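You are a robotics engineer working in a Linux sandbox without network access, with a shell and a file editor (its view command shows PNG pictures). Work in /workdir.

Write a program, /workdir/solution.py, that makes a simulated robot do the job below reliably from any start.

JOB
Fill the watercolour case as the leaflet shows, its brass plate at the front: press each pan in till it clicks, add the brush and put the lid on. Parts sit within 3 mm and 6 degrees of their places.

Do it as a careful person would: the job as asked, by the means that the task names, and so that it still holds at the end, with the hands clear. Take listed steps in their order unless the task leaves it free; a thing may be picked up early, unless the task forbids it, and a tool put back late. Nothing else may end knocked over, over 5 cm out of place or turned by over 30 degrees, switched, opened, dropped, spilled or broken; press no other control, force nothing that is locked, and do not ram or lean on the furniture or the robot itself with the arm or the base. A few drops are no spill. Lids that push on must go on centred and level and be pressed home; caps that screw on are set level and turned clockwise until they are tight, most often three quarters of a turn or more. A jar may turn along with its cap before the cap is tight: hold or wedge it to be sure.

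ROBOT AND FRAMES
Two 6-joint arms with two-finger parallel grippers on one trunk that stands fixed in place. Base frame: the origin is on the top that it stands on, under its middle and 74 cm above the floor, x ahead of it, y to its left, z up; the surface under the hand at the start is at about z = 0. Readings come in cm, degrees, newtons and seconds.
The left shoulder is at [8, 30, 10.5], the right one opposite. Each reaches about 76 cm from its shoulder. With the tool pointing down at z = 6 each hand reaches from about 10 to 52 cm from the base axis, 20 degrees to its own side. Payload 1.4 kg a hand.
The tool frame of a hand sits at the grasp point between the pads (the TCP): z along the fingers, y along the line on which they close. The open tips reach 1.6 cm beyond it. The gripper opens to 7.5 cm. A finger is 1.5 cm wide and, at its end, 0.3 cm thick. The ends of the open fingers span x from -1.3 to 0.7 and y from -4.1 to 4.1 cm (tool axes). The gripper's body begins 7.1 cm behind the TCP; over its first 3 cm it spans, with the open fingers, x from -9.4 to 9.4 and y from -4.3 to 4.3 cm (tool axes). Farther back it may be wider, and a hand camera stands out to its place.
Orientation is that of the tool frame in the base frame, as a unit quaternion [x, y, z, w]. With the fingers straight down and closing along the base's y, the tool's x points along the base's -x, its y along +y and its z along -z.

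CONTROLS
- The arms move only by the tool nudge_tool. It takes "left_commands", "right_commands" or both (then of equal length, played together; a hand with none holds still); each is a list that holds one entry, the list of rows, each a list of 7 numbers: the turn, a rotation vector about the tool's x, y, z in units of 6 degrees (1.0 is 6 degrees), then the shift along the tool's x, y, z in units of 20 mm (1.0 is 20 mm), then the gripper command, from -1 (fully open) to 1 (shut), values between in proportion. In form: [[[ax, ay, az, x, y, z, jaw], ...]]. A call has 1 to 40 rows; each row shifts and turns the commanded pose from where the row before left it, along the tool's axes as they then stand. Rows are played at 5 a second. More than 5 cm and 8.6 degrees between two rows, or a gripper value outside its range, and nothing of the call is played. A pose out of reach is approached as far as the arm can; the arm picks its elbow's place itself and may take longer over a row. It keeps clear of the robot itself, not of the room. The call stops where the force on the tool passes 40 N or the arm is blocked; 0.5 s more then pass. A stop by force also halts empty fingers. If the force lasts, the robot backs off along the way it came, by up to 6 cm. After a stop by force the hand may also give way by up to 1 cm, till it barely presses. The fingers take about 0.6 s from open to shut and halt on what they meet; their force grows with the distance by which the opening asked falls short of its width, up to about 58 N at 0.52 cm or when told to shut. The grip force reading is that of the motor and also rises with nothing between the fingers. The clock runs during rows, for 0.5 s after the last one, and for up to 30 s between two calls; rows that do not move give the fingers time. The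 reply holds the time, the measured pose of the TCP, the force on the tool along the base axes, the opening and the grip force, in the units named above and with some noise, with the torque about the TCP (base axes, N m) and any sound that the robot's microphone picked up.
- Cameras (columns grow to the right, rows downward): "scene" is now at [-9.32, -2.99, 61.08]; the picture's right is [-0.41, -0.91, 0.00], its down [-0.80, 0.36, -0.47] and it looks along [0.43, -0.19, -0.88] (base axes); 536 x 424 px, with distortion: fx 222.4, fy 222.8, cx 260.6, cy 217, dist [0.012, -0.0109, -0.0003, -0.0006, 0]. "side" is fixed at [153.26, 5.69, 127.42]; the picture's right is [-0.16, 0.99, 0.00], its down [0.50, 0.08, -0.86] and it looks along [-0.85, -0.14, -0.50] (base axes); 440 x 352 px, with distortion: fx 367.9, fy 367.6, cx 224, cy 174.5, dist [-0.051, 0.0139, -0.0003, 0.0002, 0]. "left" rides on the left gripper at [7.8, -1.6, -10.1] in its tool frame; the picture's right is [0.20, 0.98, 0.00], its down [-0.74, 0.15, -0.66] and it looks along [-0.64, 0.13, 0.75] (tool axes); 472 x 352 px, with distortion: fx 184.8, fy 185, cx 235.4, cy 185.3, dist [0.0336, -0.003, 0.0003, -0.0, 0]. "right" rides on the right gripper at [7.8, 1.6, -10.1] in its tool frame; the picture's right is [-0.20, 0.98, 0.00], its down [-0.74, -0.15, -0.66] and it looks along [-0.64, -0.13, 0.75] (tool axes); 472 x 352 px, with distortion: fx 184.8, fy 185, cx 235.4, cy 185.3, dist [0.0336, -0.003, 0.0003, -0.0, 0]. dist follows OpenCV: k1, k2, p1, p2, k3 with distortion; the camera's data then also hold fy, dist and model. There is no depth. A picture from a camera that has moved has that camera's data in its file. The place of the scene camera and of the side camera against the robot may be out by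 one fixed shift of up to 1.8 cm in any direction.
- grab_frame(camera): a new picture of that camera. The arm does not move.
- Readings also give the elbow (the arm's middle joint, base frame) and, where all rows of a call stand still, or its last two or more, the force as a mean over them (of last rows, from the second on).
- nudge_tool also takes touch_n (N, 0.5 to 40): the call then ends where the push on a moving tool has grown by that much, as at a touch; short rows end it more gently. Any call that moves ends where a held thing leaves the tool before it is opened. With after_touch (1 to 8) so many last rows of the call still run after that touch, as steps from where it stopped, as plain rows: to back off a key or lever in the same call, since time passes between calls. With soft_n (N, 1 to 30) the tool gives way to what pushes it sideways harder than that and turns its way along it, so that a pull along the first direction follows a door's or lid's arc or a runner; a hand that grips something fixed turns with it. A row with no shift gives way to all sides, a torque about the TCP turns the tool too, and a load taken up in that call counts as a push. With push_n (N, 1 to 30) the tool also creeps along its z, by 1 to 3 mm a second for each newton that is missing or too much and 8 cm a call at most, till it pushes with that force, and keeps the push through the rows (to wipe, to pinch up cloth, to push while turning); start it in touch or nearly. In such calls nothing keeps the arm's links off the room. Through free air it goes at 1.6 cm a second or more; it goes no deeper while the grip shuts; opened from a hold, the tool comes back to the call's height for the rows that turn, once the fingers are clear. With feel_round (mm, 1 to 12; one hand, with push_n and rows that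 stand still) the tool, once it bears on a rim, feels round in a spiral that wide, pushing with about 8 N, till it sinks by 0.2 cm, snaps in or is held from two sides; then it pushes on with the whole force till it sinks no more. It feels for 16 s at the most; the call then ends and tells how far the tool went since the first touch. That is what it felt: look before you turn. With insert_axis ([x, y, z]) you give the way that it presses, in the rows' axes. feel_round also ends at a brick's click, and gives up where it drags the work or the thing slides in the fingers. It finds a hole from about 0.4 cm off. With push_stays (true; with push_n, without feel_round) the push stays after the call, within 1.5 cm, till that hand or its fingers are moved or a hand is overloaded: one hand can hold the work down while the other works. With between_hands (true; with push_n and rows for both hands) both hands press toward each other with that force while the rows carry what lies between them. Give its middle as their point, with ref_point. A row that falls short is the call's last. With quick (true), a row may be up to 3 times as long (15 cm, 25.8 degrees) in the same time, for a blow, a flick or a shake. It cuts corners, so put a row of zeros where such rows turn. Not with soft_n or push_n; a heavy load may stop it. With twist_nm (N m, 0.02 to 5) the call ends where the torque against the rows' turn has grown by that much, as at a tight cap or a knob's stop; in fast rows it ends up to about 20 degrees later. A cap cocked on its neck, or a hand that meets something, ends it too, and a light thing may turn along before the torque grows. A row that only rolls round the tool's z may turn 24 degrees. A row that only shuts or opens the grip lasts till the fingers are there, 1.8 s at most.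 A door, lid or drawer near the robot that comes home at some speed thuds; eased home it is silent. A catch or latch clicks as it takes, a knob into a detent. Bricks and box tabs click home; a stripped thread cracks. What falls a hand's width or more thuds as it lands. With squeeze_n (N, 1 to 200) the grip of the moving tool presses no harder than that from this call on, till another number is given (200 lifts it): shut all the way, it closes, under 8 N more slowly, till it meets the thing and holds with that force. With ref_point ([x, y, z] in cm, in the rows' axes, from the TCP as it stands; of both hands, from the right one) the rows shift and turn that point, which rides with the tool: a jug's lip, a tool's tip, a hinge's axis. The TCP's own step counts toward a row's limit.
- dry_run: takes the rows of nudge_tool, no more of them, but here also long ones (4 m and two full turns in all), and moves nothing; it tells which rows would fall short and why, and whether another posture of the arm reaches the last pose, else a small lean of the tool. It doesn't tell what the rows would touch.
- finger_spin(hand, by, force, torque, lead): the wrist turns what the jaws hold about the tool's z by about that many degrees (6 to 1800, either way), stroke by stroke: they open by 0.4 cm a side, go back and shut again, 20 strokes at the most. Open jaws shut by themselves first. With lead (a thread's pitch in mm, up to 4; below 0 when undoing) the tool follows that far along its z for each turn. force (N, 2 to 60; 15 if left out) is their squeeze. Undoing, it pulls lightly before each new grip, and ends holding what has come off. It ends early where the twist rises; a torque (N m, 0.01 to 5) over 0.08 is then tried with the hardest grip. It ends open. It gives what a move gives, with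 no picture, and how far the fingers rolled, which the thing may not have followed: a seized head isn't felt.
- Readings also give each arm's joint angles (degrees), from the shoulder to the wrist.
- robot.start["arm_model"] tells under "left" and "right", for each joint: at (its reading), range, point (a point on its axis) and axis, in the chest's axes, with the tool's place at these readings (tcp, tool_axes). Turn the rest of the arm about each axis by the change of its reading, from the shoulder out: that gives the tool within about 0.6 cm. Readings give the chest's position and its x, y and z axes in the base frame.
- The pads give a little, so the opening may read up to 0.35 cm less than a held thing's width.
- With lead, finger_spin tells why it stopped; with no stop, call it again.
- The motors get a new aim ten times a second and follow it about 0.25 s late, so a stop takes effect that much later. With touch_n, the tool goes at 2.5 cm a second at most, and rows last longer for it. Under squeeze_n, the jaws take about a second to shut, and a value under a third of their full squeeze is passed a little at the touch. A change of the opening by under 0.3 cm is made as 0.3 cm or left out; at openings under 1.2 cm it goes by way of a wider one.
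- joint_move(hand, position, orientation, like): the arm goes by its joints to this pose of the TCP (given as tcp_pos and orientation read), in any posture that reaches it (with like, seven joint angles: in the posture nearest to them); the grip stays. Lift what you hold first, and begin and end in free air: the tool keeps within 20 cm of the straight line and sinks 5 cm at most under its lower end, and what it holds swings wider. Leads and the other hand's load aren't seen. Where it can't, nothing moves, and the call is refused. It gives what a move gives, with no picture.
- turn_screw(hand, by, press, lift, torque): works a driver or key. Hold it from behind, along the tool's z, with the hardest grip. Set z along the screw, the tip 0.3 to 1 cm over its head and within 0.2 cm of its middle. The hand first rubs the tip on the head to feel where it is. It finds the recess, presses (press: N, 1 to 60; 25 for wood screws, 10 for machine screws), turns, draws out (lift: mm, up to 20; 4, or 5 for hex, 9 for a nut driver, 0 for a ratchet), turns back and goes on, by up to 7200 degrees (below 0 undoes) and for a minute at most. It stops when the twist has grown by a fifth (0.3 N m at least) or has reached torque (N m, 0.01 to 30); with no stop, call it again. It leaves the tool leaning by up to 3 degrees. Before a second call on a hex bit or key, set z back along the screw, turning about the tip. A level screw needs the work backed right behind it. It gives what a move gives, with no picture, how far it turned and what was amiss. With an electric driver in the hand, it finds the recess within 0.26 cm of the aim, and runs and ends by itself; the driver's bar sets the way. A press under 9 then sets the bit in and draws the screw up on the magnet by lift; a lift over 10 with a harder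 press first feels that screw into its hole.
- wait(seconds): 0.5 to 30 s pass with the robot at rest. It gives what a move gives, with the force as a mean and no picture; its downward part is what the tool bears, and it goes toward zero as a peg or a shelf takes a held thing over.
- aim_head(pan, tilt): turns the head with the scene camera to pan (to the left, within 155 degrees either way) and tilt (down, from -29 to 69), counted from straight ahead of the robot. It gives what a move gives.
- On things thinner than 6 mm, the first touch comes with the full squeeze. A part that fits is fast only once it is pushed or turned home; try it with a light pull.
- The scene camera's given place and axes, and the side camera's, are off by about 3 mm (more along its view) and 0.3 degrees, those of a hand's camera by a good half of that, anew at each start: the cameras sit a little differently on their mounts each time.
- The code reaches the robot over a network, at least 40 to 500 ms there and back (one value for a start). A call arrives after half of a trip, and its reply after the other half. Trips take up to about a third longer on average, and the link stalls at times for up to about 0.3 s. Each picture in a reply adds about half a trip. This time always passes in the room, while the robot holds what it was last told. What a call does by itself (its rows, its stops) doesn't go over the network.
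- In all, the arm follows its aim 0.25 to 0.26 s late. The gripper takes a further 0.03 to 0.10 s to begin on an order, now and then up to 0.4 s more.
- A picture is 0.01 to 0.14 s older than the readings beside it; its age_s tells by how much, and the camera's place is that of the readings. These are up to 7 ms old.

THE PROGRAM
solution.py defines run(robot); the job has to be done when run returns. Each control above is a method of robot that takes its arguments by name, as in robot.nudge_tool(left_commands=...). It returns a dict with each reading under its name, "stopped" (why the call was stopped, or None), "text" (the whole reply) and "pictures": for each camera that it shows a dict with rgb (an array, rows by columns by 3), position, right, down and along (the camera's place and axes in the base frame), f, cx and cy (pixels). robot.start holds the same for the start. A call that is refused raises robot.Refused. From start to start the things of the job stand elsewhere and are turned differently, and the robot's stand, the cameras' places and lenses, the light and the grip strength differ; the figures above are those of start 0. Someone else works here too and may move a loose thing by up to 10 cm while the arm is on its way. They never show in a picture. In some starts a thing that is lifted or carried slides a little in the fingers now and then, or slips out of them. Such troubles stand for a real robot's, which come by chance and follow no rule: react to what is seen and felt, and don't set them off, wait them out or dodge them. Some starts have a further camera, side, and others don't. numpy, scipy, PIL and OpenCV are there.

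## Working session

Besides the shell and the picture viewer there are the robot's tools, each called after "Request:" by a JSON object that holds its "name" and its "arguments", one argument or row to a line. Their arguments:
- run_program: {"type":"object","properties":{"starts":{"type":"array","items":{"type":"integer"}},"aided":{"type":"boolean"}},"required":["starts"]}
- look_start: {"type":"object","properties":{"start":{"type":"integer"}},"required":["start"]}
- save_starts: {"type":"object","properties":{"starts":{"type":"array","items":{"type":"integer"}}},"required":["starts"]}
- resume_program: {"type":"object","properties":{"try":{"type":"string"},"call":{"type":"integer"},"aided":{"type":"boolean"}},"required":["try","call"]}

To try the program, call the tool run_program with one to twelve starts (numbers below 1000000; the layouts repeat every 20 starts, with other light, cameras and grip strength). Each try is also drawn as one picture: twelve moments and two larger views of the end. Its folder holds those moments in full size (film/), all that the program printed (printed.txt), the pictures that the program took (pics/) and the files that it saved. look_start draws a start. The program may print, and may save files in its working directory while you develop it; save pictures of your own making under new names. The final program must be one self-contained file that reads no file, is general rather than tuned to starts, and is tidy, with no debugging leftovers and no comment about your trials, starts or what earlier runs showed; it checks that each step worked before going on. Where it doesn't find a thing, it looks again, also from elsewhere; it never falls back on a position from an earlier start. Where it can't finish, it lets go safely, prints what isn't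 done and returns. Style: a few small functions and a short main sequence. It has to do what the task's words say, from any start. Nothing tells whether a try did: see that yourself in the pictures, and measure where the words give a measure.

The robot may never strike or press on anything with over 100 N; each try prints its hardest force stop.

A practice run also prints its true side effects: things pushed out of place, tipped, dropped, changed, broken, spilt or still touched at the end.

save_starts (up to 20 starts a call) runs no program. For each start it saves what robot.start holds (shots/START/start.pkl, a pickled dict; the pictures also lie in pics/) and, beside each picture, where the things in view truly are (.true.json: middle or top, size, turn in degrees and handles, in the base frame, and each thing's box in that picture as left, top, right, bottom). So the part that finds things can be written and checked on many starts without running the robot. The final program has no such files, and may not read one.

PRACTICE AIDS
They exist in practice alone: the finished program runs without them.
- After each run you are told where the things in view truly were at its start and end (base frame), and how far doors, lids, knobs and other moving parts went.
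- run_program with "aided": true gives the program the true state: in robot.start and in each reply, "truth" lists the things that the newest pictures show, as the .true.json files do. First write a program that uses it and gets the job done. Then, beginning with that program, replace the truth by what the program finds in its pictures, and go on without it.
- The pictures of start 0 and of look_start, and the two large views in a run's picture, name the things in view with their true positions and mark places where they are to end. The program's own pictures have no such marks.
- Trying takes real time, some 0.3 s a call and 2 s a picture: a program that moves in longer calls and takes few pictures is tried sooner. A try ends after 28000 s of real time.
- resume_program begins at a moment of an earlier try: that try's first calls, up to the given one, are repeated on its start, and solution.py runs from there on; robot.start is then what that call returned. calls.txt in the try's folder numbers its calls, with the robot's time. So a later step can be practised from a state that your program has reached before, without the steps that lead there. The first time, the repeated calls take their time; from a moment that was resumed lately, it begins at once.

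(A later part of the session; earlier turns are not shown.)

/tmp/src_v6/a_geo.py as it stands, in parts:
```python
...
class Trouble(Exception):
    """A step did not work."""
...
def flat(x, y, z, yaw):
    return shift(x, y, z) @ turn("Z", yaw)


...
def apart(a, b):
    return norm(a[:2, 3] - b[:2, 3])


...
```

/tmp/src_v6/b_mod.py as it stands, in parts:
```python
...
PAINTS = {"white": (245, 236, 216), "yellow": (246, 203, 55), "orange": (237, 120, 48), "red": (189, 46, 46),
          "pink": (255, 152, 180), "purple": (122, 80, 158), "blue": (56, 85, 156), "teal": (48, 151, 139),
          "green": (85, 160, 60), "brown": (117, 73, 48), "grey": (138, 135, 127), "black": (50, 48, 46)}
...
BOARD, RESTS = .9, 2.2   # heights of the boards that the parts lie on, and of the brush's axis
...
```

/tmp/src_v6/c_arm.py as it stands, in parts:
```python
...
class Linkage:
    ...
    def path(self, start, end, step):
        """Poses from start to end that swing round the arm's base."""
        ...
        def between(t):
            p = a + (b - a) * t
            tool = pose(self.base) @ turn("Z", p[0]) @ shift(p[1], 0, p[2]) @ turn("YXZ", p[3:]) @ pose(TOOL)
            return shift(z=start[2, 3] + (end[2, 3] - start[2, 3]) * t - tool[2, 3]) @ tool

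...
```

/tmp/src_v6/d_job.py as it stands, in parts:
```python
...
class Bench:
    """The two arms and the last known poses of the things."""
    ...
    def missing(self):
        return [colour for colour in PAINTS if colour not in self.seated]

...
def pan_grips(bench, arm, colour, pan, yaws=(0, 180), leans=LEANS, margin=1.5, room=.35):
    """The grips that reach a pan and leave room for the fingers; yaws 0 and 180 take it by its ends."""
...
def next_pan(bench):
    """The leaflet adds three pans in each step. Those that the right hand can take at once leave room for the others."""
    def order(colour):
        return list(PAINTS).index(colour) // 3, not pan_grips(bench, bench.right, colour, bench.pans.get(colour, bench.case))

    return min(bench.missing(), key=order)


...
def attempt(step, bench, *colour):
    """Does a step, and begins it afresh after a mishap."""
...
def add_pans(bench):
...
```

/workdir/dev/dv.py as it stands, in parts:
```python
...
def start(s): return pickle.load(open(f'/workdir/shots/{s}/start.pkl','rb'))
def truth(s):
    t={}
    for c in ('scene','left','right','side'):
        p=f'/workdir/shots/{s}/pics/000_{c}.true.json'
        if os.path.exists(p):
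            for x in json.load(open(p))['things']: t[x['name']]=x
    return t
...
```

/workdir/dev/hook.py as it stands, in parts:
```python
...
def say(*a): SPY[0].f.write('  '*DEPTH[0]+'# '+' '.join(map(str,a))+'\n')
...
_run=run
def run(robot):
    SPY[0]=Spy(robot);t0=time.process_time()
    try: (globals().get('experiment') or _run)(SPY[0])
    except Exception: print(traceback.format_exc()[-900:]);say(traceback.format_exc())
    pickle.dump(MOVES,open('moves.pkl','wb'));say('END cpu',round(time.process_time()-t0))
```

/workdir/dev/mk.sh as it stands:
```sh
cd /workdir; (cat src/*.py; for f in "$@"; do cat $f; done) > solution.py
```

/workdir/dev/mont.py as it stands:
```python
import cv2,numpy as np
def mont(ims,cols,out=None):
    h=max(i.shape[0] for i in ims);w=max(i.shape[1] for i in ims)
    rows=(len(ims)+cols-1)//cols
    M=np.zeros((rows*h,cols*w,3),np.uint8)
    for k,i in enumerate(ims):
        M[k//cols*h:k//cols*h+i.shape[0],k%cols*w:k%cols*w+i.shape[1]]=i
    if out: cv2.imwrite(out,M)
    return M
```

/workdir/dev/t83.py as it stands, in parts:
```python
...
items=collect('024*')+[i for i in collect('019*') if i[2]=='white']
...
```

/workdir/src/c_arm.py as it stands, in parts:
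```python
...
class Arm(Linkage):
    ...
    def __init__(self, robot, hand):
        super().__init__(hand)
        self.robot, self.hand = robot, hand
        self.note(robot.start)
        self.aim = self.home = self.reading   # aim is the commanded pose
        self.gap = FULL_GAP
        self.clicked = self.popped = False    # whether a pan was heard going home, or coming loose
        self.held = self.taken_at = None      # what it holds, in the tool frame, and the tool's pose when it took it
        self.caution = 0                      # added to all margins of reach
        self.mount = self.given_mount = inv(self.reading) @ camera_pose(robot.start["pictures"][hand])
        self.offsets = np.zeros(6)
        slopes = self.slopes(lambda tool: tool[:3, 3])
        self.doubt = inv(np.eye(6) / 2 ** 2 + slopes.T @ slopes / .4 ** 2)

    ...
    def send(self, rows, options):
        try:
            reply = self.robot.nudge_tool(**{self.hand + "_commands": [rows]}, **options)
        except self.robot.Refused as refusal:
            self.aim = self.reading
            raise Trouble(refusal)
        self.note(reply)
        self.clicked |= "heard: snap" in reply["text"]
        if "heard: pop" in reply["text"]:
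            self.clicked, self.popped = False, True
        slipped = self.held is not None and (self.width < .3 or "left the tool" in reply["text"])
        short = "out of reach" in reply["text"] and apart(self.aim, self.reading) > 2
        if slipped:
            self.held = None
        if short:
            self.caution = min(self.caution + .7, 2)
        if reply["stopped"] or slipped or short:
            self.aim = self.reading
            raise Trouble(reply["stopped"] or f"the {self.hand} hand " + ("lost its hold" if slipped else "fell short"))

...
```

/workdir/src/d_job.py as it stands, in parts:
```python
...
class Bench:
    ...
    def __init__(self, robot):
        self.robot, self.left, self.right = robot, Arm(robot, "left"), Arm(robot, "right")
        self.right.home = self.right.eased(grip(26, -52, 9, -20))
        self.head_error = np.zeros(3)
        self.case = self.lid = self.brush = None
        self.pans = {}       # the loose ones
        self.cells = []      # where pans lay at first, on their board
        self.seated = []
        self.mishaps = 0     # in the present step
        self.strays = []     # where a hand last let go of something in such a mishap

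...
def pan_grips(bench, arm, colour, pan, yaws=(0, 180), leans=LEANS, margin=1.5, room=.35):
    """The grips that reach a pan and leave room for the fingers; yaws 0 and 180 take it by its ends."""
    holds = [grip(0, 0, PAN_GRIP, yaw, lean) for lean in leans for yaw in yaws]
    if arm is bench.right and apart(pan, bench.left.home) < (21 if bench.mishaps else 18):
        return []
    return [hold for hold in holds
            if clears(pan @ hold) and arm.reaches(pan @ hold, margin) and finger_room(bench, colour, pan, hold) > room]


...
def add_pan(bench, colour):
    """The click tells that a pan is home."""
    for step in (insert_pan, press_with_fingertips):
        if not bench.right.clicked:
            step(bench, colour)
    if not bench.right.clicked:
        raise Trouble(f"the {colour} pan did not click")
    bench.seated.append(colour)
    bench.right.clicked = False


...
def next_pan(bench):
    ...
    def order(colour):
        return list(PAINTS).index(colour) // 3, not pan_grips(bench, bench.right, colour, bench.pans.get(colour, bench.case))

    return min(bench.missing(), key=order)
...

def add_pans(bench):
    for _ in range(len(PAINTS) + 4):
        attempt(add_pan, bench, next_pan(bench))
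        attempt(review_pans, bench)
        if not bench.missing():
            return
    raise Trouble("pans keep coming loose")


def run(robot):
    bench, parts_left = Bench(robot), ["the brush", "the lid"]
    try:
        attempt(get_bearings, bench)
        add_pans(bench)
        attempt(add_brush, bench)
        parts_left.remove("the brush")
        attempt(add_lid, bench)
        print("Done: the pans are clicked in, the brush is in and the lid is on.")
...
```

Request:
{"name": "run_program", "arguments": {
  "starts": [120],
  "aided": true
}}

```text
start 120: the program ran to its end; ended at 823 s after 505 calls; force stops 0; side effects: none; picture: runs/035_start120/film.png
truly, at the start (base frame, cm): watercolour case middle [27.8, -17.2, 1.9], turned -4.0 degrees; round watercolour brush middle [34.2, -57.7, 2.2], turned -75.0 degrees; clear case lid middle [30.9, -45.4, 2.7], turned 15.0 degrees; teal watercolour pan middle [25.8, 21.2, 1.9], turned -89.0 degrees; red watercolour pan middle [25.8, 15.2, 1.9], turned -89.0 degrees; black watercolour pan middle [25.9, 9.2, 1.9], turned -89.0 degrees; yellow watercolour pan middle [26.0, 3.2, 1.9], turned -89.0 degrees; brown watercolour pan middle [34.3, 21.3, 1.9], turned -89.0 degrees; blue watercolour pan middle [35.8, 15.6, 1.9], turned -112.0 degrees; white watercolour pan middle [34.4, 9.3, 1.9], turned -89.0 degrees; purple watercolour pan middle [34.5, 3.3, 1.9], turned -89.0 degrees; orange watercolour pan middle [42.8, 21.4, 1.9], turned -89.0 degrees; grey watercolour pan middle [42.8, 15.4, 1.9], turned -89.0 degrees; green watercolour pan middle [42.9, 9.4, 1.9], turned -89.0 degrees; pink watercolour pan middle [43.0, 3.4, 1.9], turned -89.0 degrees; paint pan board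 middle [34.4, 12.3, 0.5], turned -89.0 degrees
truly, at the end (base frame, cm): watercolour case middle [29.1, -17.6, 1.9], turned -93.0 degrees; round watercolour brush middle [29.2, -17.6, 2.7], turned 177.0 degrees; clear case lid middle [29.2, -17.7, 5.0], turned 87.0 degrees; teal watercolour pan middle [25.6, -11.7, 2.2], turned -93.0 degrees; red watercolour pan middle [32.8, -19.7, 2.2], turned -93.0 degrees; black watercolour pan middle [24.9, -26.9, 2.2], turned -93.0 degrees; yellow watercolour pan middle [33.2, -12.1, 2.2], turned -93.0 degrees; brown watercolour pan middle [25.2, -19.3, 2.2], turned -92.0 degrees; blue watercolour pan middle [25.8, -7.9, 2.2], turned -92.0 degrees; white watercolour pan middle [33.4, -8.3, 2.2], turned -93.0 degrees; purple watercolour pan middle [32.5, -27.3, 2.2], turned -93.0 degrees; orange watercolour pan middle [33.0, -15.9, 2.2], turned -93.0 degrees; grey watercolour pan middle [25.1, -23.1, 2.2], turned -93.0 degrees; green watercolour pan middle [25.4, -15.5, 2.2], turned -93.0 degrees; pink watercolour pan middle [32.6, -23.5, 2.2], turned -93.0 degrees; lid rest board middle [31.6, -48.1, 1.1], turned -75.0 degrees
Done: the pans are clicked in, the brush is in and the lid is on.
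```

View /workdir/runs/034_start120/film.png

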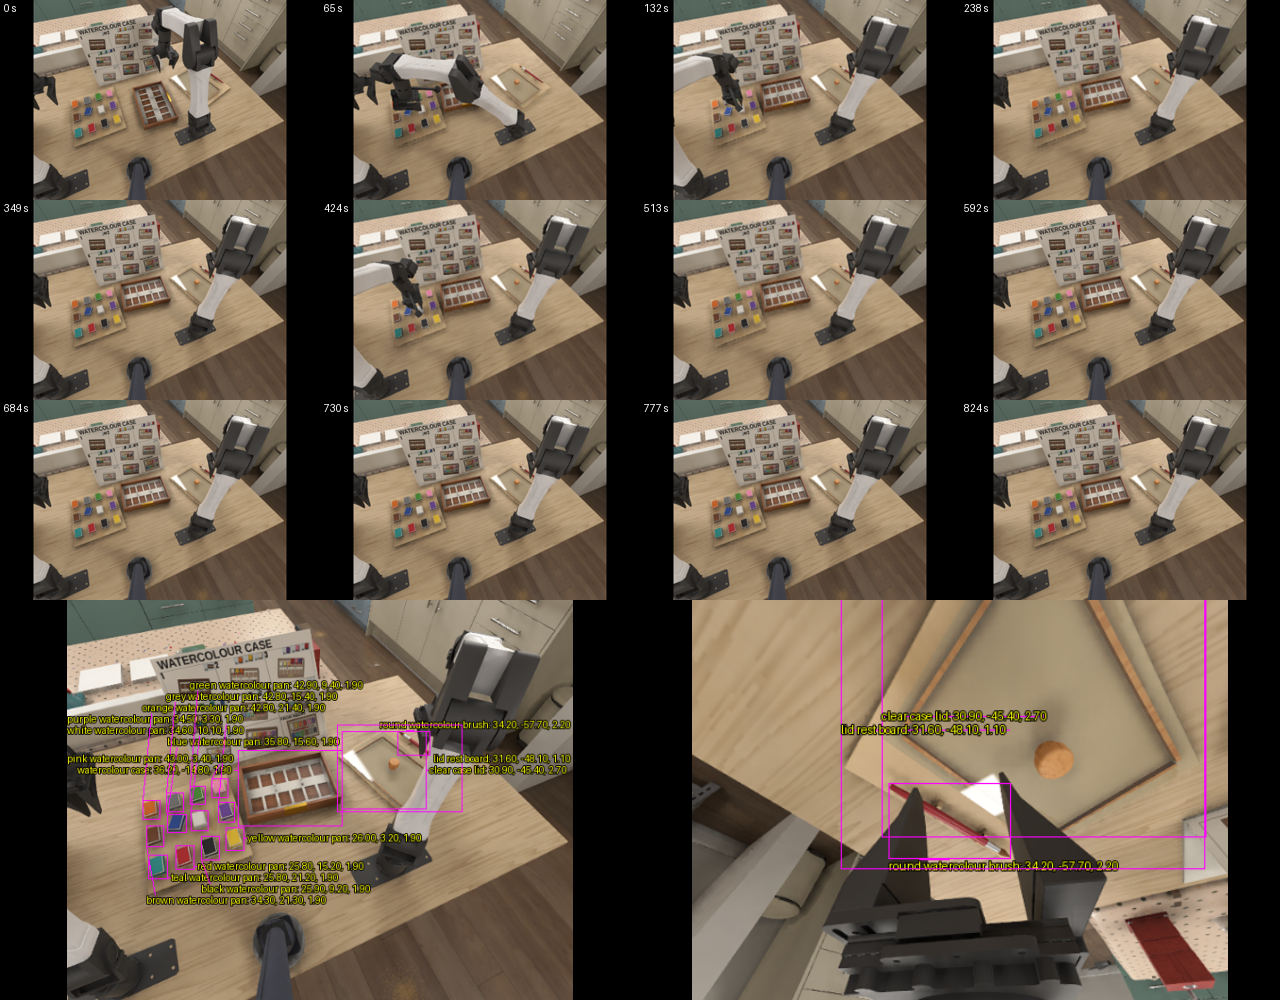

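```bash
cd /workdir; head -c 5000 runs/034_start120/calls.txt; wc -l runs/034_start120/calls.txt; grep -n "^ *# [<>T]" runs/035_start120/trace.txt | head -40; cat dev/fault.py; cat dev/dv.py
```

```text
1 3.1 s nudge_tool
2 3.3 s grab_frame
3 9.3 s nudge_tool
4 9.5 s grab_frame
5 13.3 s nudge_tool
6 13.5 s grab_frame
7 18.1 s nudge_tool
8 18.3 s grab_frame
9 22.4 s nudge_tool
10 22.6 s grab_frame
11 26.3 s nudge_tool
12 26.5 s grab_frame
13 29.1 s nudge_tool
14 29.3 s grab_frame
15 31.9 s grab_frame
16 38.4 s nudge_tool
17 38.6 s grab_frame
18 40.1 s nudge_tool
19 40.3 s grab_frame
20 42.2 s nudge_tool
21 43.4 s nudge_tool
22 48.3 s nudge_tool
23 49.6 s nudge_tool
24 50.7 s nudge_tool
25 52.6 s nudge_tool
26 56.4 s nudge_tool
27 56.6 s grab_frame
28 65.0 s nudge_tool
29 65.2 s grab_frame
30 66.7 s nudge_tool
31 66.9 s grab_frame
32 68.4 s nudge_tool
33 68.6 s grab_frame
34 70.3 s nudge_tool
35 71.6 s nudge_tool
36 73.1 s nudge_tool
37 75.0 s nudge_tool
38 77.5 s nudge_tool
39 77.7 s grab_frame
40 80.5 s nudge_tool
41 82.4 s nudge_tool
42 83.5 s nudge_tool
43 85.4 s nudge_tool
44 86.3 s nudge_tool
45 92.7 s nudge_tool
46 92.9 s grab_frame
47 97.9 s nudge_tool
48 98.1 s grab_frame
49 99.7 s nudge_tool
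50 99.9 s grab_frame
51 101.3 s nudge_tool
52 101.5 s grab_frame
53 104.2 s nudge_tool
54 106.1 s nudge_tool
55 108.8 s nudge_tool
56 109.0 s grab_frame
57 114.2 s nudge_tool
58 114.4 s grab_frame
59 115.9 s nudge_tool
60 116.1 s grab_frame
61 117.6 s nudge_tool
62 117.8 s grab_frame
63 120.2 s nudge_tool
64 122.2 s nudge_tool
65 124.9 s nudge_tool
66 125.1 s grab_frame
67 130.2 s nudge_tool
68 130.4 s grab_frame
69 132.1 s nudge_tool
70 132.3 s grab_frame
71 133.8 s nudge_tool
72 134.0 s grab_frame
73 136.3 s nudge_tool
74 138.0 s nudge_tool
75 140.7 s nudge_tool
76 140.9 s grab_frame
77 146.0 s nudge_tool
78 146.2 s grab_frame
79 147.8 s nudge_tool
80 148.0 s grab_frame
81 149.4 s nudge_tool
82 149.6 s grab_frame
83 152.1 s nudge_tool
84 154.0 s nudge_tool
85 156.8 s nudge_tool
86 157.0 s grab_frame
87 164.6 s nudge_tool
88 164.8 s grab_frame
89 171.0 s nudge_tool
90 173.5 s nudge_tool
91 173.7 s grab_frame
92 175.2 s nudge_tool
93 175.4 s grab_frame
94 176.9 s nudge_tool
95 177.1 s grab_frame
96 179.3 s nudge_tool
97 181.1 s nudge_tool
98 183.8 s nudge_tool
99 184.0 s grab_frame
100 191.6 s nudge_tool
101 191.8 s grab_frame
102 198.0 s nudge_tool
103 200.7 s nudge_tool
104 200.9 s grab_frame
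105 202.6 s nudge_tool
106 202.8 s grab_frame
107 204.3 s nudge_tool
108 204.5 s grab_frame
109 206.7 s nudge_tool
110 208.5 s nudge_tool
111 211.2 s nudge_tool
112 211.4 s grab_frame
113 219.0 s nudge_tool
114 219.2 s grab_frame
115 225.3 s nudge_tool
116 227.8 s nudge_tool
117 228.1 s grab_frame
118 229.6 s nudge_tool
119 229.8 s grab_frame
120 231.3 s nudge_tool
121 231.5 s grab_frame
122 233.7 s nudge_tool
123 235.4 s nudge_tool
124 238.2 s nudge_tool
125 238.4 s grab_frame
126 246.1 s nudge_tool
127 246.3 s grab_frame
128 252.5 s nudge_tool
129 255.0 s nudge_tool
130 255.2 s grab_frame
131 256.7 s nudge_tool
132 256.9 s grab_frame
133 258.4 s nudge_tool
134 258.6 s grab_frame
135 260.8 s nudge_tool
136 262.6 s nudge_tool
137 265.3 s nudge_tool
138 265.5 s grab_frame
139 271.7 s nudge_tool
140 271.9 s grab_frame
141 276.0 s nudge_tool
142 276.2 s grab_frame
143 280.7 s nudge_tool
144 280.9 s grab_frame
145 283.5 s grab_frame
146 288.7 s nudge_tool
147 288.9 s grab_frame
148 290.4 s nudge_tool
149 290.6 s grab_frame
150 292.1 s nudge_tool
151 292.3 s grab_frame
152 294.8 s nudge_tool
153 296.7 s nudge_tool
154 299.4 s nudge_tool
155 299.6 s grab_frame
156 305.9 s nudge_tool
157 306.1 s grab_frame
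158 310.1 s nudge_tool
159 310.3 s grab_frame
160 314.9 s nudge_tool
161 315.1 s grab_frame
162 317.5 s grab_frame
163 322.7 s nudge_tool
164 322.9 s grab_frame
165 324.7 s nudge_tool
166 324.9 s grab_frame
167 326.3 s nudge_tool
168 326.5 s grab_frame
169 329.0 s nudge_tool
170 330.9 s nudge_tool
171 333.6 s nudge_tool
172 333.8 s grab_frame
173 340.0 s nudge_tool
174 340.2 s grab_frame
175 344.4 s nudge_tool
176 344.6 s grab_frame
177 349.2 s nudge_tool
178 349.4 s grab_frame
179 352.0 s grab_frame
180 357.0 s nudge_tool
181 357.2 s grab_frame
182 358.7 s nudge_tool
183 358.9 s grab_frame
184 360.4 s nudge_tool
185 360.6 s grab_frame
186 363.1 s nudge_tool
187 364.8 s nudge_tool
188 367.5 s nudge_tool
189 367.7 s grab_frame
190 373.9 s nudge_tool
191 374.1 s grab_frame
192 378.3 s nudge_tool
193 378.5 s grab_frame
194 383.0 s nudge_tool
195 383.2 s grab_frame
196 385.8 s grab_frame
197 391.1 s nudge_tool
198 391.3 s grab_frame
199 392.8 s nudge_tool
200 393.0 s grab_frame
201 394.5 s nudge_tool
202 394.7 s grab_frame
203 397.2 s nudge_tool
204 399.1 s nudge_tool
205 401.8 s nudge_tool
206 402.0 s grab_frame
207 409.7 s nudge_tool
208 409.9 s grab_frame
209 416.1 s nudge_tool
210 418.6 s nudge_tool
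211 418.8 s grab_frame
212 420.3 s nudge_tool
213 420.5 s grab_frame
214 422.0 s nudge_tool
215 422.2 s grab_frame
216 424.5 s nudge_tool
217 426.2 s nudge_tool
218 428.9 s nudge_tool
219 429.1 s grab_frame
220 436.8 s nudge_tool
221 437.0 s grab_frame
222 443.3 s nudge_tool
223 445.8 s nudge_tool
224 446.0 s grab_frame
225 447.8 417 runs/034_start120/calls.txt
1:# > get_bearings 0
22:# > add_pan 14 white
24:  # > better_place 15
25:  # < better_place [28.00 -17.12 0.00 | -90.0 t0.0]
26:  # > shift_case 15 [28.00 -17.12 0.00 | -90.0 t0.0]
46:  # > take_pan 27 white [-0.36 0.00 2.66 | 180.0 t167.0]
47:    # > approach_pan 27 white [-0.36 0.00 2.66 | 180.0 t167.0]
62:    # < approach_pan [34.98 9.53 1.04 | 93.4 t0.0]
70:  # < take_pan [34.98 9.53 1.04 | 93.4 t0.0]
71:  # > fit_in 38 [-9.50 3.80 1.20 | 0.0 t0.0]
100:  # < fit_in True
105:# > add_pan 53 yellow
108:  # > take_pan 55 yellow [-0.17 0.00 2.69 | 180.0 t174.0]
109:    # > approach_pan 55 yellow [-0.17 0.00 2.69 | 180.0 t174.0]
122:    # < approach_pan [26.51 3.35 0.89 | 91.0 t0.0]
126:  # < take_pan [26.51 3.35 0.89 | 91.0 t0.0]
127:  # > fit_in 63 [-5.70 3.80 1.20 | 0.0 t0.0]
156:  # < fit_in True
161:# > add_pan 78 orange
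164:  # > bring_pan_near 80 orange
165:    # > take_pan 80 orange [0.00 0.17 2.69 | 90.0 t174.0]
166:      # > approach_pan 80 orange [0.00 0.17 2.69 | 90.0 t174.0]
179:      # < approach_pan [42.95 21.13 0.88 | 94.3 t0.0]
187:    # < take_pan [42.95 21.13 0.88 | 94.3 t0.0]
199:  # > take_pan 97 orange [0.17 -0.00 2.69 | -0.0 t174.0]
200:    # > approach_pan 97 orange [0.17 -0.00 2.69 | -0.0 t174.0]
213:    # < approach_pan [26.04 3.22 0.95 | -93.6 t0.0]
217:  # < take_pan [26.04 3.22 0.95 | -93.6 t0.0]
218:  # > fit_in 105 [-1.90 3.80 1.20 | 0.0 t0.0]
245:  # < fit_in True
250:# > add_pan 119 pink
253:  # > take_pan 121 pink [-0.55 0.00 2.60 | 180.0 t160.0]
254:    # > approach_pan 121 pink [-0.55 0.00 2.60 | 180.0 t160.0]
269:    # < approach_pan [43.56 3.42 0.99 | 90.8 t0.0]
273:  # < take_pan [43.56 3.42 0.99 | 90.8 t0.0]
274:  # > fit_in 130 [5.70 3.80 1.20 | 0.0 t0.0]
307:  # < fit_in True
311:  # > press_with_fingertips 147 pink
327:# > add_pan 154 purple
330:  # > take_pan 156 purple [-0.17 0.00 2.69 | 180.0 t174.0]

# ======== injected faults (development only)
RNG=[None];ARMED=[0]
def rng():
    if RNG[0] is None: RNG[0]=np.random.default_rng(int(abs(sum(SPY[0].start['pictures']['scene']['position']))*1000)+SEED)
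    return RNG[0]
SEED=3;P_TOPPLE=.35;P_DROP={"pan":.2,"brush":.3,"lid":.3};P_RIM=.1;RIM=[None]
_att=attempt
def attempt(step,bench,*c):
    kind=step.__name__[4:];ARMED[0]=rng().random()<P_DROP.get(kind,0)
    RIM[0]=shift(*(.75*np.array([[1,0],[-1,0],[0,1],[0,-1],[.8,.8],[-.8,.8]][rng().integers(6)]))) if kind=='pan' and not ARMED[0] and rng().random()<P_RIM else None
    return _att(step,bench,*c)
_send=Arm.send
def send(self,rows,options):
    if ARMED[0] and self.held is not None and self.gap==0 and len(rows)>6 and np.abs(np.array(rows)[:,3:5]).sum()>3:
        ARMED[0]=0;k=rng().integers(1,len(rows)+1);_send(self,rows[:k],options);key=self.hand+'_commands'
        if ' w' in CUR[0] and rng().random()<P_TOPPLE:
            self.aim=self.reading;t=max((shift(z=2.5)@self.tool()@turn('Y',s) for s in(-55,55)),key=self.slack)
            with suppress(Trouble): self.move(t,step=3)
        self.robot.nudge_tool(**{key:[[[0]*6+[1-2*min(self.width+.5,7.5)/7.5]]*4]})
        self.note(self.robot.nudge_tool(**{key:[[[0]*6+[1]]*4]}));self.held=None;self.aim=self.reading
        self.robot.grab_frame(camera='scene');say('INJECT drop',CUR[0],xyzy(self.tool()),tru(CUR[0]),'rel',rel(CUR[0]))
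        raise Trouble('injected drop')
    _send(self,rows,options)
Arm.send=send
_sh=Bench.sight_held
def sight_held(self,*a):
    _sh(self,*a)
    if RIM[0] is not None and not self.mishaps and self.right.tool()[2,3]<7.1: self.right.held=self.right.held@RIM[0];say('INJECT rim',RIM[0][:2,3])
Bench.sight_held=sight_held
import sys,pickle,json,time,os
DEBUG=[]
for f in sorted(os.listdir('/workdir/src')):
    if f[0]<'x': exec(compile(open('/workdir/src/'+f).read().replace('np.mean(weight > .15)\n','np.mean(weight > .15);DEBUG[:] = pixels + expected[:, None] * across, weight, found - expected, own, across\n'),f,'exec'))
from mont import mont
np.set_printoptions(precision=2,suppress=True,linewidth=200)
def rd(r,h): return pose(r[h+'_tcp_pos'],Rotation.from_quat(r[h+'_orientation']).as_matrix())
def draw(pic,z=2,crop=None,text='',flip=True,dots=None):
    im=cv2.resize(np.uint8(np.clip(pic.rgb[...,::-1],0,255)),None,fx=z,fy=z,interpolation=cv2.INTER_CUBIC)
    for D in (dots if dots is not None else [DEBUG]):
        if D:
            for p,w in zip(D[0],D[1]): cv2.circle(im,tuple(np.rint((p+.5)*z-.5).astype(int).tolist()),1,(0,255,0) if w>.15 else (0,0,255),-1)
    if crop is not None: im=cv2.getRectSubPix(im,(int(crop[2]*z),int(crop[3]*z)),(float(crop[0]*z),float(crop[1]*z)))
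    if flip: im=im[::-1,::-1].copy()
    cv2.putText(im,text,(5,22),0,.7,(0,255,255),2);return im
def start(s): return pickle.load(open(f'/workdir/shots/{s}/start.pkl','rb'))
def truth(s):
    t={}
    for c in ('scene','left','right','side'):
        p=f'/workdir/shots/{s}/pics/000_{c}.true.json'
        if os.path.exists(p):
            for x in json.load(open(p))['things']: t[x['name']]=x
    return t
def refine(items,make,g,keys,iters=4,play=(3,3,3,2,2,2),spacing=.25,sg=.3):
    """items: [pic,pose,around]; returns refined geometry. The prior on poses stays at the first guess."""
    g=dict(g);first=[i[1] for i in items]
    for it in range(iters):
        H=np.eye(len(keys))/sg**2;b=np.zeros(len(keys));qs=[]
        for item,T0 in zip(items,first):
            pic,T,ar=item[:3];S=make(g,item);T,q=fit(pic,T0,S,play,ar,(8,3,3),spacing);item[1]=T;qs.append(q)
            if q<.3: continue
            px,w,r,own,n=DEBUG;P=edge_points(S,spacing)[0]
            from scipy.spatial import cKDTree
            idx=cKDTree(P).query(own)[1];u=pic.project(apply(T,own))
            pr=lambda T,P:((pic.project(apply(T,P))-u)*n).sum(1)
            Jp=np.stack([pr(T@twist(e),own)*1e3 for e in np.eye(6)*1e-3],1);Jg=[]
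            for k in keys:
                P2=edge_points(make({**g,k:g[k]+1e-6},item),spacing)[0]
                if len(P2)!=len(P): P2=2*P-edge_points(make({**g,k:g[k]-1e-6},item),spacing)[0]
                Jg.append(pr(T,own+(P2-P)[idx]*1e3)*1e3)
            Jg=np.array(Jg).T;W=w[:,None];Pr=np.diag(1/np.square(play))
            A=inv(Jp.T@(W*Jp)+Pr);C=Jg.T@(W*Jp)
            H+=Jg.T@(W*Jg)-C@A@C.T;b+=Jg.T@(w*r)-C@A@(Jp.T@(w*r)-Pr@untwist(inv(T0)@T))
        for k,v in zip(keys,np.linalg.solve(H,b)): g[k]+=v
        print(it,round(np.mean(qs),3),{k:round(float(g[k]),3) for k in keys})
    return g
```

```bash
cd /workdir; grep -l "meet" runs/*/trace.txt | tail -20; grep -h "meet" runs/*/trace.txt | cut -c1-420 | tail -12; echo; grep -h "out of reach" runs/03*/trace.txt | cut -c1-380 | tail -20
```

```text
runs/012_start14/trace.txt
runs/016_start16/trace.txt
runs/023_start57/trace.txt
runs/027_start117/trace.txt
runs/032_start212/trace.txt
runs/032_start217/trace.txt
runs/033_start217/trace.txt
146 t268.1 right n4  p[26.66, 6.12, 7.95] F[-1.9, -5.3, -1.3] g5.8 ['right hand out of reach, approached as far as the arm can: row 1 (row 1: the arm would meet the other arm; short by 1.2 cm and 5.0 degrees)']
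148 t269.7 right n6  p[26.66, 6.13, 7.95] F[-1.6, -4.0, -1.2] g5.8 ['right hand out of reach, approached as far as the arm can: row 1 (row 1: the arm would meet the other arm; short by 0.5 cm and 2.0 degrees)']
149 t270.8 right n6  p[26.66, 6.13, 7.96] F[-2.9, -3.6, -1.5] g5.8 ['right hand out of reach, approached as far as the arm can: row 1 (row 1: the arm would meet the other arm; short by 0.5 cm and 2.0 degrees)']
150 t271.8 right n6  p[26.66, 6.14, 7.96] F[-1.3, -4.1, -1.1] g5.8 ['right hand out of reach, approached as far as the arm can: row 1 (row 1: the arm would meet the other arm; short by 0.5 cm and 2.0 degrees)']
151 t273.0 right n6  p[26.66, 6.14, 7.96] F[-2.3, -4.1, -1.1] g5.8 ['right hand out of reach, approached as far as the arm can: row 1 (row 1: the arm would meet the other arm; short by 0.4 cm and 2.0 degrees)']
152 t274.0 right n6  p[26.66, 6.15, 7.96] F[-1.5, -3.2, -1.3] g5.8 ['right hand out of reach, approached as far as the arm can: row 1 (row 1: the arm would meet the other arm; short by 0.4 cm and 2.0 degrees)']
153 t275.1 right n6  p[26.66, 6.15, 7.96] F[-1.2, -3.8, -1.2] g5.8 ['right hand out of reach, approached as far as the arm can: row 1 (row 1: the arm would meet the other arm; short by 0.4 cm and 2.0 degrees)']
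164 t299.0 right n6  p[25.67, 6.94, 7.1] F[-0.3, -2.6, -1.7] g4.3 ['right hand out of reach, approached as far as the arm can: row 4 (row 4: the arm would meet the other arm; short by 0.3 cm and 1.0 degrees)']
165 t300.3 right n4  p[25.65, 6.92, 7.35] F[-1.2, -1.6, -2.0] g4.3 ['right hand out of reach, approached as far as the arm can: row 2 (row 2: the arm would meet the other arm; short by 0.6 cm and 0.0 degrees)']
145 t266.6 right n4  p[25.9, 6.73, 6.57] F[0.8, -0.8, 0.0] g5.8 ['right hand out of reach, approached as far as the arm can: row 2 (row 2: the arm would meet the other arm; short by 0.6 cm and 0.0 degrees)']
152 t275.6 right n4  p[25.48, 6.77, 6.86] F[-0.4, -1.6, -1.9] g4.3 ['right hand out of reach, approached as far as the arm can: row 1 (row 1: the arm would meet the other arm; short by 0.3 cm and 0.0 degrees)']
153 t276.7 right n4  p[25.47, 6.76, 7.02] F[-1.4, -2.1, -2.1] g4.3 ['right hand out of reach, approached as far as the arm can: row 1 (row 1: the arm would meet the other arm; short by 0.3 cm and 0.0 degrees)']

61 t127.6 right n1  p[38.54, -27.33, 4.44] F[-0.3, 0.1, 0.1] g2.57 ["right hand out of reach, approached as far as the arm can: row 1 (row 1: the arm can't take that pose from this posture; short by 0.0 cm and 3.0 degrees)"]
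261 t422.3 right n30  p[29.88, 8.24, 8.6] F[1.3, 0.6, 1.0] g5.78 ['right hand out of reach, approached as far as the arm can: row 25 (row 25: the arm would meet the other arm; short by 0.4 cm and 1.0 degrees)']
142 t264.9 right n26  p[26.65, 6.03, 8.02] F[-3.5, -7.1, -2.1] g5.8 ['right hand out of reach, approached as far as the arm can: row 23 (row 23: the arm would meet the other arm; short by 1.0 cm and 1.0 degrees)']
144 t266.5 right n4  p[26.66, 6.11, 7.95] F[-3.0, -3.9, -1.6] g5.8 ['right hand out of reach, approached as far as the arm can: row 1 (row 1: the arm would meet the other arm; short by 1.4 cm and 6.0 degrees)']
146 t268.1 right n4  p[26.66, 6.12, 7.95] F[-1.9, -5.3, -1.3] g5.8 ['right hand out of reach, approached as far as the arm can: row 1 (row 1: the arm would meet the other arm; short by 1.2 cm and 5.0 degrees)']
148 t269.7 right n6  p[26.66, 6.13, 7.95] F[-1.6, -4.0, -1.2] g5.8 ['right hand out of reach, approached as far as the arm can: row 1 (row 1: the arm would meet the other arm; short by 0.5 cm and 2.0 degrees)']
149 t270.8 right n6  p[26.66, 6.13, 7.96] F[-2.9, -3.6, -1.5] g5.8 ['right hand out of reach, approached as far as the arm can: row 1 (row 1: the arm would meet the other arm; short by 0.5 cm and 2.0 degrees)']
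150 t271.8 right n6  p[26.66, 6.14, 7.96] F[-1.3, -4.1, -1.1] g5.8 ['right hand out of reach, approached as far as the arm can: row 1 (row 1: the arm would meet the other arm; short by 0.5 cm and 2.0 degrees)']
151 t273.0 right n6  p[26.66, 6.14, 7.96] F[-2.3, -4.1, -1.1] g5.8 ['right hand out of reach, approached as far as the arm can: row 1 (row 1: the arm would meet the other arm; short by 0.4 cm and 2.0 degrees)']
152 t274.0 right n6  p[26.66, 6.15, 7.96] F[-1.5, -3.2, -1.3] g5.8 ['right hand out of reach, approached as far as the arm can: row 1 (row 1: the arm would meet the other arm; short by 0.4 cm and 2.0 degrees)']
153 t275.1 right n6  p[26.66, 6.15, 7.96] F[-1.2, -3.8, -1.2] g5.8 ['right hand out of reach, approached as far as the arm can: row 1 (row 1: the arm would meet the other arm; short by 0.4 cm and 2.0 degrees)']
164 t299.0 right n6  p[25.67, 6.94, 7.1] F[-0.3, -2.6, -1.7] g4.3 ['right hand out of reach, approached as far as the arm can: row 4 (row 4: the arm would meet the other arm; short by 0.3 cm and 1.0 degrees)']
165 t300.3 right n4  p[25.65, 6.92, 7.35] F[-1.2, -1.6, -2.0] g4.3 ['right hand out of reach, approached as far as the arm can: row 2 (row 2: the arm would meet the other arm; short by 0.6 cm and 0.0 degrees)']
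145 t266.6 right n4  p[25.9, 6.73, 6.57] F[0.8, -0.8, 0.0] g5.8 ['right hand out of reach, approached as far as the arm can: row 2 (row 2: the arm would meet the other arm; short by 0.6 cm and 0.0 degrees)']
152 t275.6 right n4  p[25.48, 6.77, 6.86] F[-0.4, -1.6, -1.9] g4.3 ['right hand out of reach, approached as far as the arm can: row 1 (row 1: the arm would meet the other arm; short by 0.3 cm and 0.0 degrees)']
153 t276.7 right n4  p[25.47, 6.76, 7.02] F[-1.4, -2.1, -2.1] g4.3 ['right hand out of reach, approached as far as the arm can: row 1 (row 1: the arm would meet the other arm; short by 0.3 cm and 0.0 degrees)']
```

```bash
cd /workdir; sed -n '/^# > add_pan 1[23][0-9] /,+75p' runs/032_start212/trace.txt | cut -c1-200 | grep -v "fit \|miss" | head -70; cat runs/032_start212/printed.txt runs/032_start217/printed.txt runs/033_start217/printed.txt; grep -n "meet" -B12 runs/033_start217/trace.txt | cut -c1-170 | grep -v "fit \|miss" | head -30
```

```text
Mishap: the case was moved.
Mishap: the right hand fell short.
Done: the pans are clicked in, the brush is in and the lid is on.
Mishap: the right hand did not get to its place.
Done: the pans are clicked in, the brush is in and the lid is on.
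Done: the pans are clicked in, the brush is in and the lid is on.
296-140 t252.2 right n6  p[32.76, -33.84, 7.87] F[0.1, 0.6, -2.7] g5.4 
298-# truth add_pan purple w ([32.7, -33.4, 2.2], 90.0, 0) rel (array([9.5, 3.9, 2.2]), -180.0, 0)
299-# > add_pan 140 red
300-141 t256.8 right n19  p[25.5, -51.61, 10.62] F[-2.1, 1.4, -2.0] g5.4 
301-  # find_case [29.34 -23.93 0.19 | -89.9 t0.6] q0.71
302-  # > take_pan 142 red [-0.17 0.00 2.69 | 180.0 t174.0]
303-    # > approach_pan 142 red [-0.17 0.00 2.69 | 180.0 t174.0]
304-143 t264.8 right n26  p[25.97, 6.68, 7.81] F[0.8, 1.6, 1.3] g5.8 
305-      # look 144 right [26.21 7.15 7.90 | -90.0 t173.6] off [-0.56  0.36 -0.98 -0.48 -1.46 -0.53]
308:145 t266.6 right n4  p[25.9, 6.73, 6.57] F[0.8, -0.8, 0.0] g5.8 ['right hand out of reach, approached as far as the arm can: row 2 (row 2: the arm would meet the othe
--
312-147 t268.7 right n3  p[25.91, 6.97, 5.56] F[1.3, -0.6, 0.4] g5.8 
314-      # look 148 right [26.17 7.53 5.48 | -90.0 t174.1] off [-0.55  0.75 -1.27 -0.44 -1.46 -0.5 ]
316-    # < approach_pan [25.98 7.86 1.20 | 90.2 t0.0]
317-149 t271.0 right n4  p[25.69, 7.1, 3.82] F[-0.3, 0.4, 0.5] g5.8 
319-150 t272.5 right n1 {'squeeze_n': 50} p[25.65, 7.08, 3.77] F[0.5, -1.3, 1.3] g4.3 
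320-  # < take_pan [25.98 7.86 1.20 | 90.2 t0.0]
321-  # > fit_in 150 [1.90 3.80 1.20 | 0.0 t0.0]
322-151 t274.6 right n6  p[25.48, 6.8, 6.8] F[-0.8, -2.7, -1.3] g4.3 
324:152 t275.6 right n4  p[25.48, 6.77, 6.86] F[-0.4, -1.6, -1.9] g4.3 ['right hand out of reach, approached as far as the arm can: row 1 (row 1: the arm would meet the o
326:153 t276.7 right n4  p[25.47, 6.76, 7.02] F[-1.4, -2.1, -2.1] g4.3 ['right hand out of reach, approached as far as the arm can: row 1 (row 1: the arm would meet the o
```

```bash
cd /workdir; cat > dev/t97.py <<'E'
from dv import *
import glob
class R:
    def __init__(s,st): s.start=st
for s in list(range(20))+list(range(200,240)):
    if not os.path.exists(f'/workdir/shots/{s}/start.pkl'): continue
    b=Bench(R(start(s)));t=truth(s)
    c=t['watercolour case'];b.case=flat(*c['centre'][:2],0,-90)
    b.pans={k.split()[0]:flat(*v['centre'][:2],BOARD,v['yaw']) for k,v in t.items() if 'watercolour pan' in k}
    b.cells=list(b.pans.values())
    d=[k for k in PAINTS if k in b.pans and pan_grips(b,b.right,k,b.pans[k])]
    print(s,len(b.pans),b.left.home[:3,3],'direct',len(d),[k for k in d if k in('white','yellow','orange')],'nearest',min(round(apart(b.pans[k],b.left.home),1) for k in d))
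E
cd dev; python t97.py
```

```text
0 12 [39.6  29.51 11.2 ] direct 5 ['white', 'yellow'] nearest 20.9
1 12 [38.77 22.11 12.48] direct 7 ['white', 'yellow'] nearest 19.3
2 12 [39.76 29.53 11.16] direct 4 ['white', 'yellow'] nearest 18.0
3 12 [39.63 29.52 11.25] direct 7 ['white', 'yellow'] nearest 18.5
4 12 [39.33 29.54 11.45] direct 5 ['white', 'yellow'] nearest 21.2
5 12 [39.61 29.51 11.27] direct 7 ['white', 'yellow'] nearest 18.7
6 12 [39.58 29.56 11.28] direct 7 ['white', 'yellow'] nearest 19.0
7 12 [39.25 29.5  11.51] direct 5 ['white', 'yellow'] nearest 20.4
8 12 [38.77 22.08 12.76] direct 6 ['white', 'yellow'] nearest 19.3
9 12 [39.8  29.52 11.3 ] direct 7 ['white', 'yellow'] nearest 20.3
10 12 [39.72 29.56 11.29] direct 4 ['white', 'yellow'] nearest 18.2
11 12 [39.69 29.46 11.26] direct 5 ['white', 'yellow'] nearest 19.4
12 12 [38.83 22.05 11.76] direct 7 ['white', 'yellow'] nearest 20.7
13 12 [39.58 29.51 11.23] direct 6 ['white', 'yellow'] nearest 20.2
14 12 [38.76 22.12 12.91] direct 8 ['white', 'yellow'] nearest 21.4
15 12 [39.79 29.48 11.25] direct 8 ['white', 'yellow'] nearest 19.9
16 12 [39.57 29.59 11.24] direct 7 ['white', 'yellow'] nearest 19.3
17 12 [38.73 22.11 12.61] direct 7 ['white', 'yellow'] nearest 19.9
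18 12 [39.66 29.48 11.65] direct 2 ['yellow'] nearest 19.2
19 12 [39.6  29.51 11.34] direct 6 ['white', 'yellow'] nearest 22.1
200 12 [39.65 29.52 11.19] direct 5 ['white', 'yellow'] nearest 20.9
201 12 [38.74 22.1  12.48] direct 7 ['white', 'yellow'] nearest 19.3
202 12 [39.82 29.51 11.17] direct 4 ['white', 'yellow'] nearest 18.0
203 12 [39.57 29.51 11.27] direct 7 ['white', 'yellow'] nearest 18.5
204 12 [39.3  29.55 11.44] direct 5 ['white', 'yellow'] nearest 21.2
205 12 [39.6  29.51 11.26] direct 7 ['white', 'yellow'] nearest 18.7
206 12 [39.62 29.54 11.28] direct 7 ['white', 'yellow'] nearest 19.0
207 12 [39.28 29.47 11.53] direct 5 ['white', 'yellow'] nearest 20.3
208 12 [38.74 22.09 12.76] direct 6 ['white', 'yellow'] nearest 19.3
209 12 [39.83 29.47 11.31] direct 7 ['white', 'yellow'] nearest 20.2
210 12 [39.69 29.57 11.28] direct 4 ['white', 'yellow'] nearest 18.2
211 12 [39.7  29.46 11.26] direct 5 ['white', 'yellow'] nearest 19.4
212 12 [38.84 22.04 11.77] direct 7 ['white', 'yellow'] nearest 20.7
213 12 [39.58 29.53 11.24] direct 6 ['white', 'yellow'] nearest 20.2
214 12 [38.78 22.09 12.91] direct 8 ['white', 'yellow'] nearest 21.4
215 12 [39.84 29.5  11.25] direct 8 ['white', 'yellow'] nearest 20.0
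216 12 [39.58 29.58 11.24] direct 7 ['white', 'yellow'] nearest 19.3
217 12 [38.71 22.12 12.6 ] direct 7 ['white', 'yellow'] nearest 19.9
218 12 [39.67 29.51 11.68] direct 2 ['yellow'] nearest 19.2
219 12 [39.58 29.5  11.33] direct 6 ['white', 'yellow'] nearest 22.1
220 12 [39.67 29.51 11.2 ] direct 5 ['white', 'yellow'] nearest 20.9
221 12 [38.76 22.12 12.49] direct 7 ['white', 'yellow'] nearest 19.3
222 12 [39.79 29.52 11.12] direct 4 ['white', 'yellow'] nearest 18.0
223 12 [39.61 29.52 11.24] direct 7 ['white', 'yellow'] nearest 18.5
224 12 [39.28 29.54 11.44] direct 5 ['white', 'yellow'] nearest 21.2
225 12 [39.61 29.51 11.26] direct 7 ['white', 'yellow'] nearest 18.7
226 12 [39.57 29.52 11.28] direct 7 ['white', 'yellow'] nearest 19.0
227 12 [39.29 29.48 11.51] direct 5 ['white', 'yellow'] nearest 20.4
228 12 [38.76 22.08 12.77] direct 6 ['white', 'yellow'] nearest 19.3
229 12 [39.83 29.49 11.33] direct 7 ['white', 'yellow'] nearest 20.3
230 12 [39.73 29.55 11.28] direct 4 ['white', 'yellow'] nearest 18.2
231 12 [39.7  29.48 11.29] direct 5 ['white', 'yellow'] nearest 19.4
232 12 [38.81 22.05 11.77] direct 7 ['white', 'yellow'] nearest 20.7
233 12 [39.57 29.51 11.24] direct 6 ['white', 'yellow'] nearest 20.2
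234 12 [38.75 22.1  12.91] direct 8 ['white', 'yellow'] nearest 21.4
235 12 [39.79 29.48 11.25] direct 8 ['white', 'yellow'] nearest 19.9
236 12 [39.61 29.58 11.24] direct 7 ['white', 'yellow'] nearest 19.3
237 12 [38.71 22.12 12.62] direct 7 ['white', 'yellow'] nearest 19.9
238 12 [39.63 29.5  11.68] direct 2 ['yellow'] nearest 19.2
239 12 [39.6  29.5  11.34] direct 6 ['white', 'yellow'] nearest 22.1
```

```bash
cd /workdir; cat > /tmp/e1.py <<'E'
import sys; sys.path.insert(0,'dev'); from sub import *
sub(a,'''        self.caution = 0                      # added to all margins of reach
''','''        self.caution = 0                      # added to all margins of reach
        self.crowded = False                  # whether the other arm has been in its way
''')
sub(a,'''        self.clicked |= "heard: snap" in reply["text"]
''','''        self.clicked |= "heard: snap" in reply["text"]
        self.crowded |= "meet the other arm" in reply["text"]
''')
sub(j,'''(21 if bench.mishaps else 18)''','''(21 if bench.mishaps and arm.crowded else 18)''')
sub(j,'''        self.seated = []
''','''        self.seated = []
        self.put_off = {}    # the pans that failed, and where they were last let go
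''')
sub(j,'''    """The click tells that a pan is home."""
''','''    """The click tells that a pan is home."""
    bench.strays = bench.strays or bench.put_off.get(colour, [])
''')
sub(j,'''        return list(PAINTS).index(colour) // 3, not pan_grips(bench, bench.right, colour, bench.pans.get(colour, bench.case))
''','''        at_once = pan_grips(bench, bench.right, colour, bench.pans.get(colour, bench.case))
        return colour in bench.put_off, list(PAINTS).index(colour) // 3, not at_once
''')
between(j,'def add_pans(bench):','def run(robot):','''def add_pans(bench):
    """A pan that fails gets another turn when the others are out of its way."""
    for _ in range(len(PAINTS) + 6):
        colour = next_pan(bench)
        try:
            attempt(add_pan, bench, colour)
        except Trouble:
            if colour in bench.put_off or len(bench.put_off) == 2:
                raise
            bench.put_off[colour], bench.right.clicked = bench.strays, False
        attempt(review_pans, bench)
        if not bench.missing():
            return
    raise Trouble("pans keep coming loose")


''')
E
python /tmp/e1.py
cat > dev/once.py <<'E'

# ======== development only: one mishap while the first pan is held; on odd starts also a crowded arm
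FIRED=[0]
_sh0=Bench.sight_held
def sight_held(self,*a):
    if not FIRED[0]:
        FIRED[0]=1;self.right.crowded=self.left.home[1,3]>25 and self.case[1,3]<-16.5 and self.case[1,3]>-18.5;say('INJECT mishap, crowded',self.right.crowded)
        raise Trouble('injected')
    _sh0(self,*a)
Bench.sight_held=sight_held
E
sh dev/mk.sh dev/hook.py dev/once.py
```

```text
(no output)
```

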